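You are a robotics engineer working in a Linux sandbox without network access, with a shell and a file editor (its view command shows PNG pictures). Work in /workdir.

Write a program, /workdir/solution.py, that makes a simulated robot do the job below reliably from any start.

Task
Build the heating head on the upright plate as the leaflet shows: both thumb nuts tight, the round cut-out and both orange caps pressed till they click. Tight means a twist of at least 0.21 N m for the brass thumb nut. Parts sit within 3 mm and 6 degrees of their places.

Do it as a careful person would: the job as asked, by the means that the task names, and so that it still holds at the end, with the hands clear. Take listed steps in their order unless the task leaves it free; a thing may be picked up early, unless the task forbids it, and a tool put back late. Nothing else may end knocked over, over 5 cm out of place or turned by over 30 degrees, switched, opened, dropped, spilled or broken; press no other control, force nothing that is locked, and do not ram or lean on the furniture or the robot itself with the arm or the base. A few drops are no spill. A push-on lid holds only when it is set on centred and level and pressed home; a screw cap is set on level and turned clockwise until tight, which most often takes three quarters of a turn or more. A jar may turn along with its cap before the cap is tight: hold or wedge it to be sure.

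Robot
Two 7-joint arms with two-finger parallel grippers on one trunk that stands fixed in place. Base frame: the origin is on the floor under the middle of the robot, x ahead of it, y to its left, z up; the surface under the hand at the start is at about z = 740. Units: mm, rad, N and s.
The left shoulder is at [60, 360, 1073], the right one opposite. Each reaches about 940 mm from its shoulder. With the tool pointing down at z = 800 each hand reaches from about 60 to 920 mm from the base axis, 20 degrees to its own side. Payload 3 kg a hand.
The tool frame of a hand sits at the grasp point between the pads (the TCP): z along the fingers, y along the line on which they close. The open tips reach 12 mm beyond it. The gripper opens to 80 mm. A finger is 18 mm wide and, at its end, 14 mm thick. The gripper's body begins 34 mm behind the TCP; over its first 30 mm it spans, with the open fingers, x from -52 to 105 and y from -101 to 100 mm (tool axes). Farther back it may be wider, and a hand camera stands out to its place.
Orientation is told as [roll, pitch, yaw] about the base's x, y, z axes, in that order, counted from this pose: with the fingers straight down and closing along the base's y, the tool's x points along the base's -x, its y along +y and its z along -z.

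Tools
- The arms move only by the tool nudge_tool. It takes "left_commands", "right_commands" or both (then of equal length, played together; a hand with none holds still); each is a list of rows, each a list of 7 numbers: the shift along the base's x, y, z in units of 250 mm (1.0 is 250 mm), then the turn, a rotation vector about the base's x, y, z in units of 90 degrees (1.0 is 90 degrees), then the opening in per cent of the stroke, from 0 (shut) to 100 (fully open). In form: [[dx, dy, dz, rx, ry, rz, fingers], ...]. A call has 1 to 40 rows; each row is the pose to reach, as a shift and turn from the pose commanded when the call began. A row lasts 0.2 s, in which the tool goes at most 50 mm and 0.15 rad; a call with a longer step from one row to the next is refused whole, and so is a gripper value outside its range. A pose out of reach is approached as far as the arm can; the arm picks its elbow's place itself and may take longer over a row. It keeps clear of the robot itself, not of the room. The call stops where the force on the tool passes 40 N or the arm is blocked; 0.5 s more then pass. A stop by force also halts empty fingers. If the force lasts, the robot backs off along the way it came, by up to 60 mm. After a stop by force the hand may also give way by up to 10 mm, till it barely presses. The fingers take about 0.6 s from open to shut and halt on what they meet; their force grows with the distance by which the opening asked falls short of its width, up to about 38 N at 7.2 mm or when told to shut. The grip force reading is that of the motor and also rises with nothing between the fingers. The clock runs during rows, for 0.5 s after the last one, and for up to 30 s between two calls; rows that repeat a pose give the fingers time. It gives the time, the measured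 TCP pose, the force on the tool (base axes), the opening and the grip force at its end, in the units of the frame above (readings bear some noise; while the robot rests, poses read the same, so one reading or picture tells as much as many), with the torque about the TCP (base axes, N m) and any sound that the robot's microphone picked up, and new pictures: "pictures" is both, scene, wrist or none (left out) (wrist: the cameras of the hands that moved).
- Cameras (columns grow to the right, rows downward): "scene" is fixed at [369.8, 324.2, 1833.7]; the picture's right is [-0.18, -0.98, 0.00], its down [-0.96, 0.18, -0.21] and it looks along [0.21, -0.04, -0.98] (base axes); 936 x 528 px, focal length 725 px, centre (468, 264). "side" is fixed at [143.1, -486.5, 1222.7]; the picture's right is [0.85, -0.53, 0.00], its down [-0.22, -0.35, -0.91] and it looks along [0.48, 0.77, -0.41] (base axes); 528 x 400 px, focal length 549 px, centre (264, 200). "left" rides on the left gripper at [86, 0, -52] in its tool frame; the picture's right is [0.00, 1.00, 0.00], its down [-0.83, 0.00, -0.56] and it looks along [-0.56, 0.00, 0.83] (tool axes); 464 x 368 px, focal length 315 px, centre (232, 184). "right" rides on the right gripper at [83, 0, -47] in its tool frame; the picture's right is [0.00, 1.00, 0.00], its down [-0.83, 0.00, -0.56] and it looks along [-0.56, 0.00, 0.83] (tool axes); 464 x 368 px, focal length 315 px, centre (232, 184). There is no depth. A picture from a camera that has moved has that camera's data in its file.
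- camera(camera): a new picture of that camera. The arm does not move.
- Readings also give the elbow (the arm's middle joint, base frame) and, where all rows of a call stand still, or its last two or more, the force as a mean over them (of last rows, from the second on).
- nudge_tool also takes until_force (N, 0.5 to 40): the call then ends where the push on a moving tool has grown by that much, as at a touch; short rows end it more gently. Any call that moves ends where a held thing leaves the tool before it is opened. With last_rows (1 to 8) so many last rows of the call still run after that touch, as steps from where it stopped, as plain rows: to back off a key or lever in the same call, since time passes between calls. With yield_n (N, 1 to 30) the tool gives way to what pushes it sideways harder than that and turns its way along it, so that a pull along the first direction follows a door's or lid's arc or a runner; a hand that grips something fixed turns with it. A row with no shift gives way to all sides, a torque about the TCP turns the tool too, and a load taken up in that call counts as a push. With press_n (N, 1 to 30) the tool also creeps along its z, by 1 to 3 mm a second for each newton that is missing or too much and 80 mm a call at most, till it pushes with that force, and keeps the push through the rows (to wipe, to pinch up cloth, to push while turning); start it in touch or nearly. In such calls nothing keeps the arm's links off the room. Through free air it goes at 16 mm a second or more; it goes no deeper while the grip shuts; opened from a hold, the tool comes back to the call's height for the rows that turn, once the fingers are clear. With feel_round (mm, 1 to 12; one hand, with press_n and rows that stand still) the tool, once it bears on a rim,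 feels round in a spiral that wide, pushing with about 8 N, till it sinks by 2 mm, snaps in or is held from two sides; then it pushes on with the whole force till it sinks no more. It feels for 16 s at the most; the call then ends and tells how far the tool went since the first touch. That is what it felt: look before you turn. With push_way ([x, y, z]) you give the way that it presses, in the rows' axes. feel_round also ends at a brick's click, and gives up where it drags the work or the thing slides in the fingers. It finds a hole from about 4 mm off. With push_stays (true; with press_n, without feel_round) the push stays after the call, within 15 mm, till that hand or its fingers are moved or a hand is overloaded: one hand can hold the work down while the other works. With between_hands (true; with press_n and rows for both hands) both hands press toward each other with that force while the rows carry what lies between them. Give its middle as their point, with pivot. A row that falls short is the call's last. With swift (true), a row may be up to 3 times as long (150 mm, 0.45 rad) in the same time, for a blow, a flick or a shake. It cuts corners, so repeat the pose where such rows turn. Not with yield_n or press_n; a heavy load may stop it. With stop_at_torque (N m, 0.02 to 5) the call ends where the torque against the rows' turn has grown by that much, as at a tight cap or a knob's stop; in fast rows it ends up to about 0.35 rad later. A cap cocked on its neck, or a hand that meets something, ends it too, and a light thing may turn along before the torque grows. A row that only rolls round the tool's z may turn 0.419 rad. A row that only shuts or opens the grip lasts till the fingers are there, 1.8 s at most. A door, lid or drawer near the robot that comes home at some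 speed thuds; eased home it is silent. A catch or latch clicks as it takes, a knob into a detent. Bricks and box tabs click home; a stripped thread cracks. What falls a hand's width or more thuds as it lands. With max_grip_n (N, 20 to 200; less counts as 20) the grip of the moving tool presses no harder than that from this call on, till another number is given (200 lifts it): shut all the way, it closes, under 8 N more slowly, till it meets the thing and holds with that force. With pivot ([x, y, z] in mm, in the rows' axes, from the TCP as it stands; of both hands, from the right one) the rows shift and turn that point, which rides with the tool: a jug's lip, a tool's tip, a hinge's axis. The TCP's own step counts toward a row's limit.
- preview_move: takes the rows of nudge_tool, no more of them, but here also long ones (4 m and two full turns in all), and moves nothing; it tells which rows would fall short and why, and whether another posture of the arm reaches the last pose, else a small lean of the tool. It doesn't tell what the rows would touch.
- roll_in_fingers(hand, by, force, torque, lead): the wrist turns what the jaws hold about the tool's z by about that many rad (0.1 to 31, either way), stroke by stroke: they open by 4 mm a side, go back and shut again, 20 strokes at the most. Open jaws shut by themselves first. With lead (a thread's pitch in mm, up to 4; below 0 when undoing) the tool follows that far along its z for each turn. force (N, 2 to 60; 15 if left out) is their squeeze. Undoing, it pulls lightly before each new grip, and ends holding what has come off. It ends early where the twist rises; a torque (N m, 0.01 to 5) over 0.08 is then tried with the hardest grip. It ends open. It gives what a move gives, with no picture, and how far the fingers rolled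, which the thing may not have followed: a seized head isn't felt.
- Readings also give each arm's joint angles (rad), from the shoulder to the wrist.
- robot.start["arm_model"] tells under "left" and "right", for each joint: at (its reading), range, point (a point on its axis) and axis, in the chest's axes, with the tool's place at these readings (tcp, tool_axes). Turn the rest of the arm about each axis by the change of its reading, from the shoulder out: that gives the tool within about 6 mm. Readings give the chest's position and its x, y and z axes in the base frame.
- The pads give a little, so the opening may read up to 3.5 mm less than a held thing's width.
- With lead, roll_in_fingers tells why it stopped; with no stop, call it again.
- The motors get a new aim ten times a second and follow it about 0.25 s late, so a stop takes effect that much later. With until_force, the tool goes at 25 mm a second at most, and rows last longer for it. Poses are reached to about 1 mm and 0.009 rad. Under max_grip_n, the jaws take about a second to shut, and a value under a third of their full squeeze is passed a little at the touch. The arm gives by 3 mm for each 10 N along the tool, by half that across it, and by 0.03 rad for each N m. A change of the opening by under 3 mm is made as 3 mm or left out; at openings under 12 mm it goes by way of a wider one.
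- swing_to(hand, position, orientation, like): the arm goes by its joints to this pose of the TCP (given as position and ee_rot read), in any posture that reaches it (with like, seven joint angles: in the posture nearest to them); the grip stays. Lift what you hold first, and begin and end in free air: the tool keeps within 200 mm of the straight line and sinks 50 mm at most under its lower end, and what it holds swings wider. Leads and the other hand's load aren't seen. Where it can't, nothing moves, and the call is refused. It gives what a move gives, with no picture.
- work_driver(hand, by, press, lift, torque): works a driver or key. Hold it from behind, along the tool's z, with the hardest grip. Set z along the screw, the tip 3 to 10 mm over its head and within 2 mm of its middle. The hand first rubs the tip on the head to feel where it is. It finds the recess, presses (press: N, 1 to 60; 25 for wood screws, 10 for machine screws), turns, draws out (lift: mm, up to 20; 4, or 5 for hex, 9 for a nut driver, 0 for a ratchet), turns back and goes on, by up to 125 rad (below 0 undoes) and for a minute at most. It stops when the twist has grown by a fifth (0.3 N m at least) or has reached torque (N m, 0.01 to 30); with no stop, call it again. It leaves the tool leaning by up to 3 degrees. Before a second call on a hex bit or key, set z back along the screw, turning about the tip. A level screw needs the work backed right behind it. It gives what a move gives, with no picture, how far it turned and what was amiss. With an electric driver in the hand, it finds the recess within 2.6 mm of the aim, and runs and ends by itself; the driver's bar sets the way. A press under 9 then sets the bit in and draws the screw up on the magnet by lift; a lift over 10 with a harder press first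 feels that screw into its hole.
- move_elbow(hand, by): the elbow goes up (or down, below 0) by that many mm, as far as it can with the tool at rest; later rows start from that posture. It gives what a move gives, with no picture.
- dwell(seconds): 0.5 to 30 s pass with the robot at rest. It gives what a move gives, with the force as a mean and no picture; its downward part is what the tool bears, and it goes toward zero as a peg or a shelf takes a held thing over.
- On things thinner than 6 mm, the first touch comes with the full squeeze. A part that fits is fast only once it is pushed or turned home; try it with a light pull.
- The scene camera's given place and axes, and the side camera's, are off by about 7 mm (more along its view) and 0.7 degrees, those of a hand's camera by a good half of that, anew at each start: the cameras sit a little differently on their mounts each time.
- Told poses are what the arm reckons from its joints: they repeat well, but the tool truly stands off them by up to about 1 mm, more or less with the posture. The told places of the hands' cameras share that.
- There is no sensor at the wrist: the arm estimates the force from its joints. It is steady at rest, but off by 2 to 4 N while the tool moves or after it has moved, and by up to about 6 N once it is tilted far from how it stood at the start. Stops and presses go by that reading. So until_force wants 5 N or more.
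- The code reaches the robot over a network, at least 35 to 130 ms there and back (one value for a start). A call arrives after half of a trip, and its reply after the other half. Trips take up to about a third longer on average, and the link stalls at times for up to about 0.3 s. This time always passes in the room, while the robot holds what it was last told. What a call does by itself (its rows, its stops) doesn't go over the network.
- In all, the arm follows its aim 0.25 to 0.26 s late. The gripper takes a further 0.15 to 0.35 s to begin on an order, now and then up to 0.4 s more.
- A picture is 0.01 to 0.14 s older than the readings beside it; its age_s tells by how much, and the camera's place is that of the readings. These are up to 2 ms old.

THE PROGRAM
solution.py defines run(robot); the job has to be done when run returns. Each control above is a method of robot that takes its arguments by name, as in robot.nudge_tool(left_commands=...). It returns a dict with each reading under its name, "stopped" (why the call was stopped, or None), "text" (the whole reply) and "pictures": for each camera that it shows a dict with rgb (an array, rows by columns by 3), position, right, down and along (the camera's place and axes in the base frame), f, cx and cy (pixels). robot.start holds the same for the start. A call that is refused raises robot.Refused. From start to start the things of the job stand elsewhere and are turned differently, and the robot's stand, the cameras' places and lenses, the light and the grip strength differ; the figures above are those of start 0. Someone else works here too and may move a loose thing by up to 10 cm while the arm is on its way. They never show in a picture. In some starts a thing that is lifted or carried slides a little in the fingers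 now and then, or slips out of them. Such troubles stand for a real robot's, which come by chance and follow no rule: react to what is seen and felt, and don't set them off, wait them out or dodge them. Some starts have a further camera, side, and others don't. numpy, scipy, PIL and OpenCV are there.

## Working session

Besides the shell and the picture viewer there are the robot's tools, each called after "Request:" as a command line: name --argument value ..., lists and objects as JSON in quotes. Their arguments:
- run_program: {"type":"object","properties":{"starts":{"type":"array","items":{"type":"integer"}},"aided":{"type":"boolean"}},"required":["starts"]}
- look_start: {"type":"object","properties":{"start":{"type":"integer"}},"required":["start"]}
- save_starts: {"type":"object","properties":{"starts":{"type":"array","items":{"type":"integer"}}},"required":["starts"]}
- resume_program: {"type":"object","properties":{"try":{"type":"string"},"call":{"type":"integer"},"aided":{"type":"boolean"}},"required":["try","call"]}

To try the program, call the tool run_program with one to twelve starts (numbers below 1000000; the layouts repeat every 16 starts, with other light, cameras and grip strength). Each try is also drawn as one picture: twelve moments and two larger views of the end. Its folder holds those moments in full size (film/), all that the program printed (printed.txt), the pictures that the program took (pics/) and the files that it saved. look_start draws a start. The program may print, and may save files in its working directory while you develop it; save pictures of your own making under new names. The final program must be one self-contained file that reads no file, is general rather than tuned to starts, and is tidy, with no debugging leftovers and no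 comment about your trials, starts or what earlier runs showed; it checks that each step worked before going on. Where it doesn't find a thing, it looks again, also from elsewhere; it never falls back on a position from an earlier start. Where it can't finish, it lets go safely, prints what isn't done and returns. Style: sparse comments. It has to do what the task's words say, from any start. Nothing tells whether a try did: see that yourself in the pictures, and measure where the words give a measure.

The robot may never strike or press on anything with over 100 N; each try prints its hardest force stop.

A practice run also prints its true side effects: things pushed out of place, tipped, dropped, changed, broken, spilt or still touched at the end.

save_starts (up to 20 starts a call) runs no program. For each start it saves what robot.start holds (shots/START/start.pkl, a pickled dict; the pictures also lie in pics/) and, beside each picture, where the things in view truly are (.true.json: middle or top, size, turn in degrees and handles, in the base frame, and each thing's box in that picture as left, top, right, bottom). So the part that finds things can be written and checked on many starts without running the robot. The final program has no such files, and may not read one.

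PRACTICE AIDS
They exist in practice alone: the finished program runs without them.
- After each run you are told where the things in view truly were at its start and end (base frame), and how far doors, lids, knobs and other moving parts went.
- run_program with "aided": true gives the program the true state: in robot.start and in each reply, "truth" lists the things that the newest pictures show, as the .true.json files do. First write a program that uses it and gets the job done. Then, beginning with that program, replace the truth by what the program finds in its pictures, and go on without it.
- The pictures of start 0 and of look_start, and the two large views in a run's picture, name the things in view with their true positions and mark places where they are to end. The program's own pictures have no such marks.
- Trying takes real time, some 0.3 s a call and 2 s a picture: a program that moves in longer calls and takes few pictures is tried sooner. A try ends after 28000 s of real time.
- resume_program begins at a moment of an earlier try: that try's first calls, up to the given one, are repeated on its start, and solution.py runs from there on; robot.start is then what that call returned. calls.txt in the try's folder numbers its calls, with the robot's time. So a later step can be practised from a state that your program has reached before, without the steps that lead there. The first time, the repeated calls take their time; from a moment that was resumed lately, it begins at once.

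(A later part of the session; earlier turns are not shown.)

```bash
cd /workdir; cat src/a_shapes.py
```

```text
"""Builds the heating head on the upright plate with the left arm.

A small segmentation network labels the hand camera's pictures, shape models are fitted to
those labels, and each part is picked and placed along collision-checked moves.
Units are mm, rad and N; a pose is a 4x4 matrix in the base frame.
"""
import base64
import io
import itertools
import lzma
from contextlib import suppress
from dataclasses import dataclass
from functools import cache, cached_property, partial
from operator import attrgetter

import cv2
import numpy as np
from numpy.linalg import inv as inverse
from scipy import ndimage
from scipy.spatial.transform import Rotation
from scipy.special import softmax

cv2.setNumThreads(1)

# ---------------------------------------------------------------- poses

X, Y, Z = np.eye(3)
DEG = np.pi / 180


def pose(position=(0, 0, 0), rotation=None):
    result = np.eye(4)
    result[:3, 3] = position
    if rotation is not None:
        result[:3, :3] = rotation
    return result


def shift(x=0.0, y=0.0, z=0.0):
    return pose((x, y, z))


def spin(vector):
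    return cv2.Rodrigues(np.asarray(vector, float))[0]


def turn(axis, angle):
    return pose(rotation=spin(np.multiply(axis, angle)))


def rotvec(matrix):
    return Rotation.from_matrix(matrix[:3, :3]).as_rotvec()


def apply(frame, points):
    return np.asarray(points) @ frame[:3, :3].T + frame[:3, 3]


def norm(vector):
    return float(np.linalg.norm(vector))


def unit(vector):
    return np.asarray(vector, float) / max(norm(vector), 1e-9)


def angle_between(a, b):
    return float(np.arccos(np.clip(unit(a) @ unit(b), -1, 1)))


def wrap(angle):
    return (angle + np.pi) % (2 * np.pi) - np.pi


def heading(vector):
    return float(np.arctan2(vector[1], vector[0]))


# ---------------------------------------------------------------- shapes

CLASSES = ("background rubber base plate rod wood tube link sensor bead spacer shield pad "
           "flange tag washer nut cutout bush cap leaflet clutter").split()
SIDE, FACE, MARK = range(3)
TABLE, PLATE_HEIGHT, STUD, WELL, PIN = 740.0, 113.7, 56.0, 37.0, 19.0
EITHER_WAY_UP = ("bead", "spacer", "washer", "pad")


class Mesh:
    """Triangles, each labelled with a class and with the kind of surface that it is."""

    def __init__(self, triangles, labels):
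        self.triangles = np.asarray(triangles, float).reshape(-1, 3, 3)
        self.labels = np.broadcast_to(labels, len(self.triangles))

    @cached_property
    def corners(self):
        """The corners of the box round it."""
        return np.array(list(itertools.product(*zip(self.triangles.min((0, 1)), self.triangles.max((0, 1))))))

    @cached_property
    def radius(self):
        return norm(np.ptp(self.corners, axis=0)[:2]) / 2

    @cached_property
    def samples(self):
        """Some points spread evenly over it, and their classes."""
        points = (np.array([(6, 1, 1), (1, 6, 1), (1, 1, 6)]) / 8 @ self.triangles).reshape(-1, 3)
        chosen, distances = [0], np.full(len(points), np.inf)
        while len(chosen) < 50:
            distances = np.minimum(distances, np.linalg.norm(points - points[chosen[-1]], axis=1))
            chosen.append(distances.argmax())
        return points[chosen], self.labels[np.array(chosen) // 3] // 3

    def __add__(self, other):
        return join([self, other])

    def at(self, frame):
        return Mesh(apply(frame, self.triangles), self.labels)


def join(meshes):
    return Mesh(np.concatenate([m.triangles for m in meshes]), np.concatenate([m.labels for m in meshes]))


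def label(name, kind):
    return CLASSES.index(name) * 3 + kind


def band(lower, upper, name, kind):
    """The surface between two closed loops that run counterclockwise about z."""
    lower_next, upper_next = np.roll(lower, -1, 0), np.roll(upper, -1, 0)
    triangles = np.concatenate([np.stack([lower, lower_next, upper_next], 1),
                                np.stack([lower, upper_next, upper], 1)])
    area = np.cross(triangles[:, 1] - triangles[:, 0], triangles[:, 2] - triangles[:, 0])
    return Mesh(triangles[np.abs(area).sum(1) > 1e-6], label(name, kind))


def loop(outline, z):
    return np.column_stack([outline, np.full(len(outline), z)])


def circle(radius, count=24):
    angles = np.arange(count) * 2 * np.pi / count
    return np.column_stack([np.cos(angles), np.sin(angles)]) * radius * (1.006 if count == 24 else 1)


def rectangle(x, y, corner=0.0):
    signs = np.array([(1, 1), (-1, 1), (-1, -1), (1, -1)])
    if not corner:
        return signs * (x, y)
    angles = (np.arange(4)[:, None] + np.linspace(0, 1, 5)) * np.pi / 2
    arcs = np.stack([np.cos(angles), np.sin(angles)], -1) * corner
    return (arcs + signs[:, None] * (x - corner, y - corner)).reshape(-1, 2)


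def lid(outline, z, name, kind, up=True):
    rim, centre = loop(outline, z), loop(outline * 0 + outline.mean(0), z)
    return band(rim, centre, name, kind) if up else band(centre, rim, name, kind)


def prism(outline, low, high, name, ends=FACE):
    return (band(loop(outline, low), loop(outline, high), name, SIDE)
            + lid(outline, high, name, ends) + lid(outline, low, name, ends, False))


def lathe(name, profile, marks=(), count=24):
    """A turned shape from (radius, z) points; marks are the numbers of its marked segments."""
    return join([band(loop(circle(r0, count), z0), loop(circle(r1, count), z1), name,
                      MARK if i in marks else FACE if z0 == z1 else SIDE)
                 for i, ((r0, z0), (r1, z1)) in enumerate(zip(profile, profile[1:]))])


def sleeve(name, radius, height, bore, chamfer):
    return lathe(name, [(0, 0), (bore, 0), (radius - chamfer, 0), (radius, chamfer), (radius, height - chamfer),
                        (radius - chamfer, height), (bore, height), (0, height)], (0, 6))


def openings(name, holes, low, high):
    return join([lid(circle(radius) + (0, y), z, name, MARK, up)
                 for y, radius in holes for z, up in ((high + 0.05, True), (low - 0.05, False)) if np.isfinite(z)])


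def four_holes(outer, inner):
    return [(-STUD, outer), (-PIN, inner), (PIN, inner), (STUD, outer)]


def rod(radius, low, high, tip):
    return lathe("rod", [(radius, low), (radius, high - tip), (radius - 0.5 * tip, high), (0, high + 0.01)], count=12)


def element_mesh():
    angles = np.linspace(0, np.pi, 9)
    spokes = np.column_stack([0 * angles, -np.cos(angles), -np.sin(angles)])
    spokes = np.vstack([spokes[:1], spokes, spokes[-1:]])
    centres = spokes * PIN + (0, 0, PIN + 4)
    centres[[0, -1], 2] = 64
    section = circle(3.95, 12)
    rings = [c + section[:, :1] * X - section[:, 1:] * s for c, s in zip(centres, spokes)]
    pieces = [band(b, a, "tube", SIDE) for a, b in zip(rings, rings[1:])]
    for y in (-PIN, PIN):
        pieces += [lid(section + (0, y), 64, "tube", SIDE), rod(2, 64, 120, 2).at(shift(y=y))]
    return join(pieces)


def tag_mesh():
    ring = circle(8)
    blade = np.vstack([ring[18:], ring[:7], [(-19, 8), (-19, -8)]])
    return (prism(blade, 0, 1.8, "tag") + openings("tag", [(0, 3.4)], 0, 1.8)
            + prism(rectangle(5, 6, 2.5), -38, -19, "tag", SIDE).at(shift(z=5) @ turn(Y, 90 * DEG)))


def plate_mesh():
    """The origin lies in the middle of the top; the red dot faces -x and lies towards +y."""
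    dot = lid(circle(7), 0, "plate", MARK).at(shift(-11.05, WELL, -14) @ turn(Y, -90 * DEG))
    return join([prism(rectangle(11, 70), -74, 0, "plate"), dot,
                 openings("plate", [(-WELL, 3.5), (WELL, 4)], -np.inf, 0),
                 lid(rectangle(4.5, 23.5, 3), 0.05, "plate", MARK),
                 rod(2.95, 0, 48, 1.2).at(shift(y=STUD)), rod(2.95, 0, 48, 1.2).at(shift(y=-STUD))])


def holder_mesh():
    return prism(rectangle(21.5, 80.5), 10, 40, "plate") + prism(rectangle(45, 95), 0, 10, "base")


def board_mesh():
    pieces = [prism(rectangle(48, 84), 0, 8, "wood"), prism(rectangle(4, 5) + (8, 50), 8, 16, "wood", SIDE)]
    pieces += [prism(circle(2, 8) + (-28, y), 8, 13, "rod", SIDE) for y in (-66, -22, 22, 66)]
    for y in (-50, 50):
        pieces += [prism(circle(5, 12) + (26, y), 8, 16, "wood", SIDE),
                   prism(circle(2, 8) + (26, y), 16, 21, "rod", SIDE)]
    return join(pieces)


def rack_mesh():
    holes = openings("wood", [(-62, 4.8), (-22, 4.8), (22, 3.8), (62, 3.4)], -np.inf, 34).at(shift(-28))
    return prism(rectangle(48, 80), 0, 34, "wood") + holes + lid(rectangle(4.7, 24) + (30, 0), 34.05, "wood", MARK)


MESHES = {
    "plate": plate_mesh(), "holder": holder_mesh(), "rack": rack_mesh(), "board": board_mesh(),
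    "leaflet": prism(rectangle(148.5, 210), -3, 0, "leaflet", SIDE).at(shift(z=5) @ turn(Y, -60 * DEG) @ shift(148.5)),
    "element": element_mesh(), "tag": tag_mesh(),
    "link": lathe("link", [(0, 0), (2.7, 0.01), (3.5, 0.8), (3.5, 22), (6.5, 22.01), (6.5, 36.2), (5.7, 37), (0, 37)]),
    "sensor": lathe("sensor", [(0, 0), (2.2, 0.01), (3, 1), (3, 30)])
    + lathe("sensor", [(0, 30), (6.7, 30.01), (6.7, 41.7), (5.7, 42.5), (0, 42.51)], count=6)
    + lathe("sensor", [(3.9, 42.5), (3.9, 45.3), (3.3, 46), (0, 46)], (0, 1, 2)),
    "bead": sleeve("bead", 7.5, 13, 3.4, 0.7),
    "spacer": sleeve("spacer", 8, 18, 4.4, 0.7),
    "washer": sleeve("washer", 7.9, 1.8, 3.4, 0.2),
    "nut": lathe("nut", [(0, 0), (3.7, 0), (7, 0), (7, 5), (13.3, 5), (14, 5.7), (14, 14.3), (13.3, 15),
                         (3.7, 15), (0, 15)], (0, 8)),
    "cutout": lathe("cutout", [(0, 0), (7.2, 0), (8, 0.8), (8, 6), (8, 16.1), (7.3, 16.8), (2.5, 16.8), (2.5, 19.8),
                               (0, 19.81)], (0, 1, 2)),
    "bush": lathe("bush", [(0, 0), (3, 0), (4.5, 0), (4.5, 8), (7.5, 8), (7.5, 18.3), (6.8, 19), (3.4, 19),
                           (0, 19)], (0, 7)),
    "cap": lathe("cap", [(0, 0), (3.2, 0), (6.5, 0), (6.5, 14), (4.7, 16), (0, 16)], (0,)),
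    "shield": prism(rectangle(26.5, 74), 10, 12, "shield") + openings("shield", four_holes(3.5, 5.4), 10, 12)
    + join([prism(rectangle(1, 74) + (x, 0), 0, 10, "shield", SIDE) for x in (-25.5, 25.5)]),
    "pad": prism(rectangle(22, 72, 3), 0, 10, "pad") + openings("pad", four_holes(3.5, 5.4), 0, 10),
    "flange": prism(rectangle(25, 74, 6), 0, 10, "flange") + openings("flange", four_holes(3.5, 5.4), 0, 10)
    + openings("flange", [(0, 8.4)], -np.inf, 10)
    + join([prism(rectangle(21, 1) + (0, y), 10, 13, "flange", SIDE) for y in (-66.5, -45.5, 45.5, 66.5)]),
}
MESHES["stand"] = MESHES["holder"] + MESHES["plate"].at(shift(z=PLATE_HEIGHT))


def finger_mesh():
    """The finger on the +y side of the tool frame, with the jaws shut."""
    outline = rectangle(8.4, 8) + (0, -2.3)
    end = prism(outline, 0.2, 9.6, "rubber", SIDE) + prism(outline, 9.6, 14, "background", SIDE)
    knee, root = rectangle(8.4, 3.65) + (0, 11.85), rectangle(10.5, 5) + (0, 22.7)
    return end.at(turn(X, -90 * DEG)) + band(loop(root, -26), loop(knee, -5.7), "background", SIDE)


FINGER = finger_mesh()


def fingers(width):
    one = FINGER.at(shift(y=width / 2))
    return one + one.at(turn(Z, np.pi))


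class Thing:
    """A shape at a pose in the base frame or, while it is held, in the tool frame."""

    def __init__(self, name, frame, held=False, shape=None):
        self.name, self.pose, self.held, self.shape = name, frame, held, shape or MESHES[name]
        self.score, self.shunned, self.place = 0.0, [], np.eye(4)
        self.gripped, self.firm = 0.0, False

    @property
    def mesh(self):
        return self.shape.at(self.pose)

    @property
    def centre(self):
        return apply(self.pose, self.shape.corners.mean(0))

    def move(self, twist):
        """Shifts it by the first three numbers and turns it about its centre by the last three."""
        self.pose = pose(self.centre + twist[:3], spin(twist[3:])) @ pose(-self.centre) @ self.pose


def expand(counts):
    """For runs of the given lengths: each item's run and its place in that run."""
    owner = np.repeat(np.arange(len(counts)), counts)
    return owner, np.arange(len(owner)) - (np.cumsum(counts) - counts)[owner]


def rasterize(triangles, focal, centre, size):
    """Per pixel, the number of the nearest triangle (-1 for none) and its inverse depth."""
    width, height = size
    u, v, w = (triangles @ np.array([[focal, 0, 0], [0, focal, 0], [*centre, 1]])).T
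    ahead, rows = w.min(0) > 1, v / np.maximum(w, 1)
    top = np.where(ahead, np.ceil(rows.min(0)), 0).clip(0, height)
    bottom = np.where(ahead, np.floor(rows.max(0)), height).clip(-1, height - 1)
    ids = np.flatnonzero((bottom >= top) & (w.max(0) > 1) & (u.max(0) >= 0) & ((u - width * w).min(0) < 0))
    u, v, w = u[:, ids], v[:, ids], w[:, ids]
    i, j = [2, 0, 1], [1, 2, 0]
    a, b, c = v[i] * w[j] - w[i] * v[j], w[i] * u[j] - u[i] * w[j], u[i] * v[j] - v[i] * u[j]
    volume = (c * w).sum(0)
    owner, row = expand(np.where(volume > 1e-3, bottom[ids] - top[ids] + 1, 0).astype(int))
    y = top[ids][owner] + row
    slope, offset = np.where(a == 0, 1e-12, a)[:, owner], b[:, owner] * y + c[:, owner]
    cut = -offset / slope
    left = np.ceil(np.where(slope > 0, cut, 0).max(0) - 1e-6).clip(0, width)
    right = np.floor(np.where(slope < 0, cut, width).min(0) + 1e-6).clip(-1, width - 1)
    step = slope.sum(0) / volume[owner] * 2.0 ** 30
    first = step * left + offset.sum(0) / volume[owner] * 2.0 ** 30
    span, column = expand((right - left + 1).clip(0).astype(int))
    keys = (first[span] + step[span] * column).astype(np.int64) << 20 | (ids[owner] + 1)[span]
    buffer = np.zeros(width * height, np.int64)
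    np.maximum.at(buffer, (y * width + left).astype(int)[span] + column, keys)
    buffer = buffer.reshape(height, width)
    return (buffer & 0xFFFFF) - 1, (buffer >> 20) / 2.0 ** 30
```

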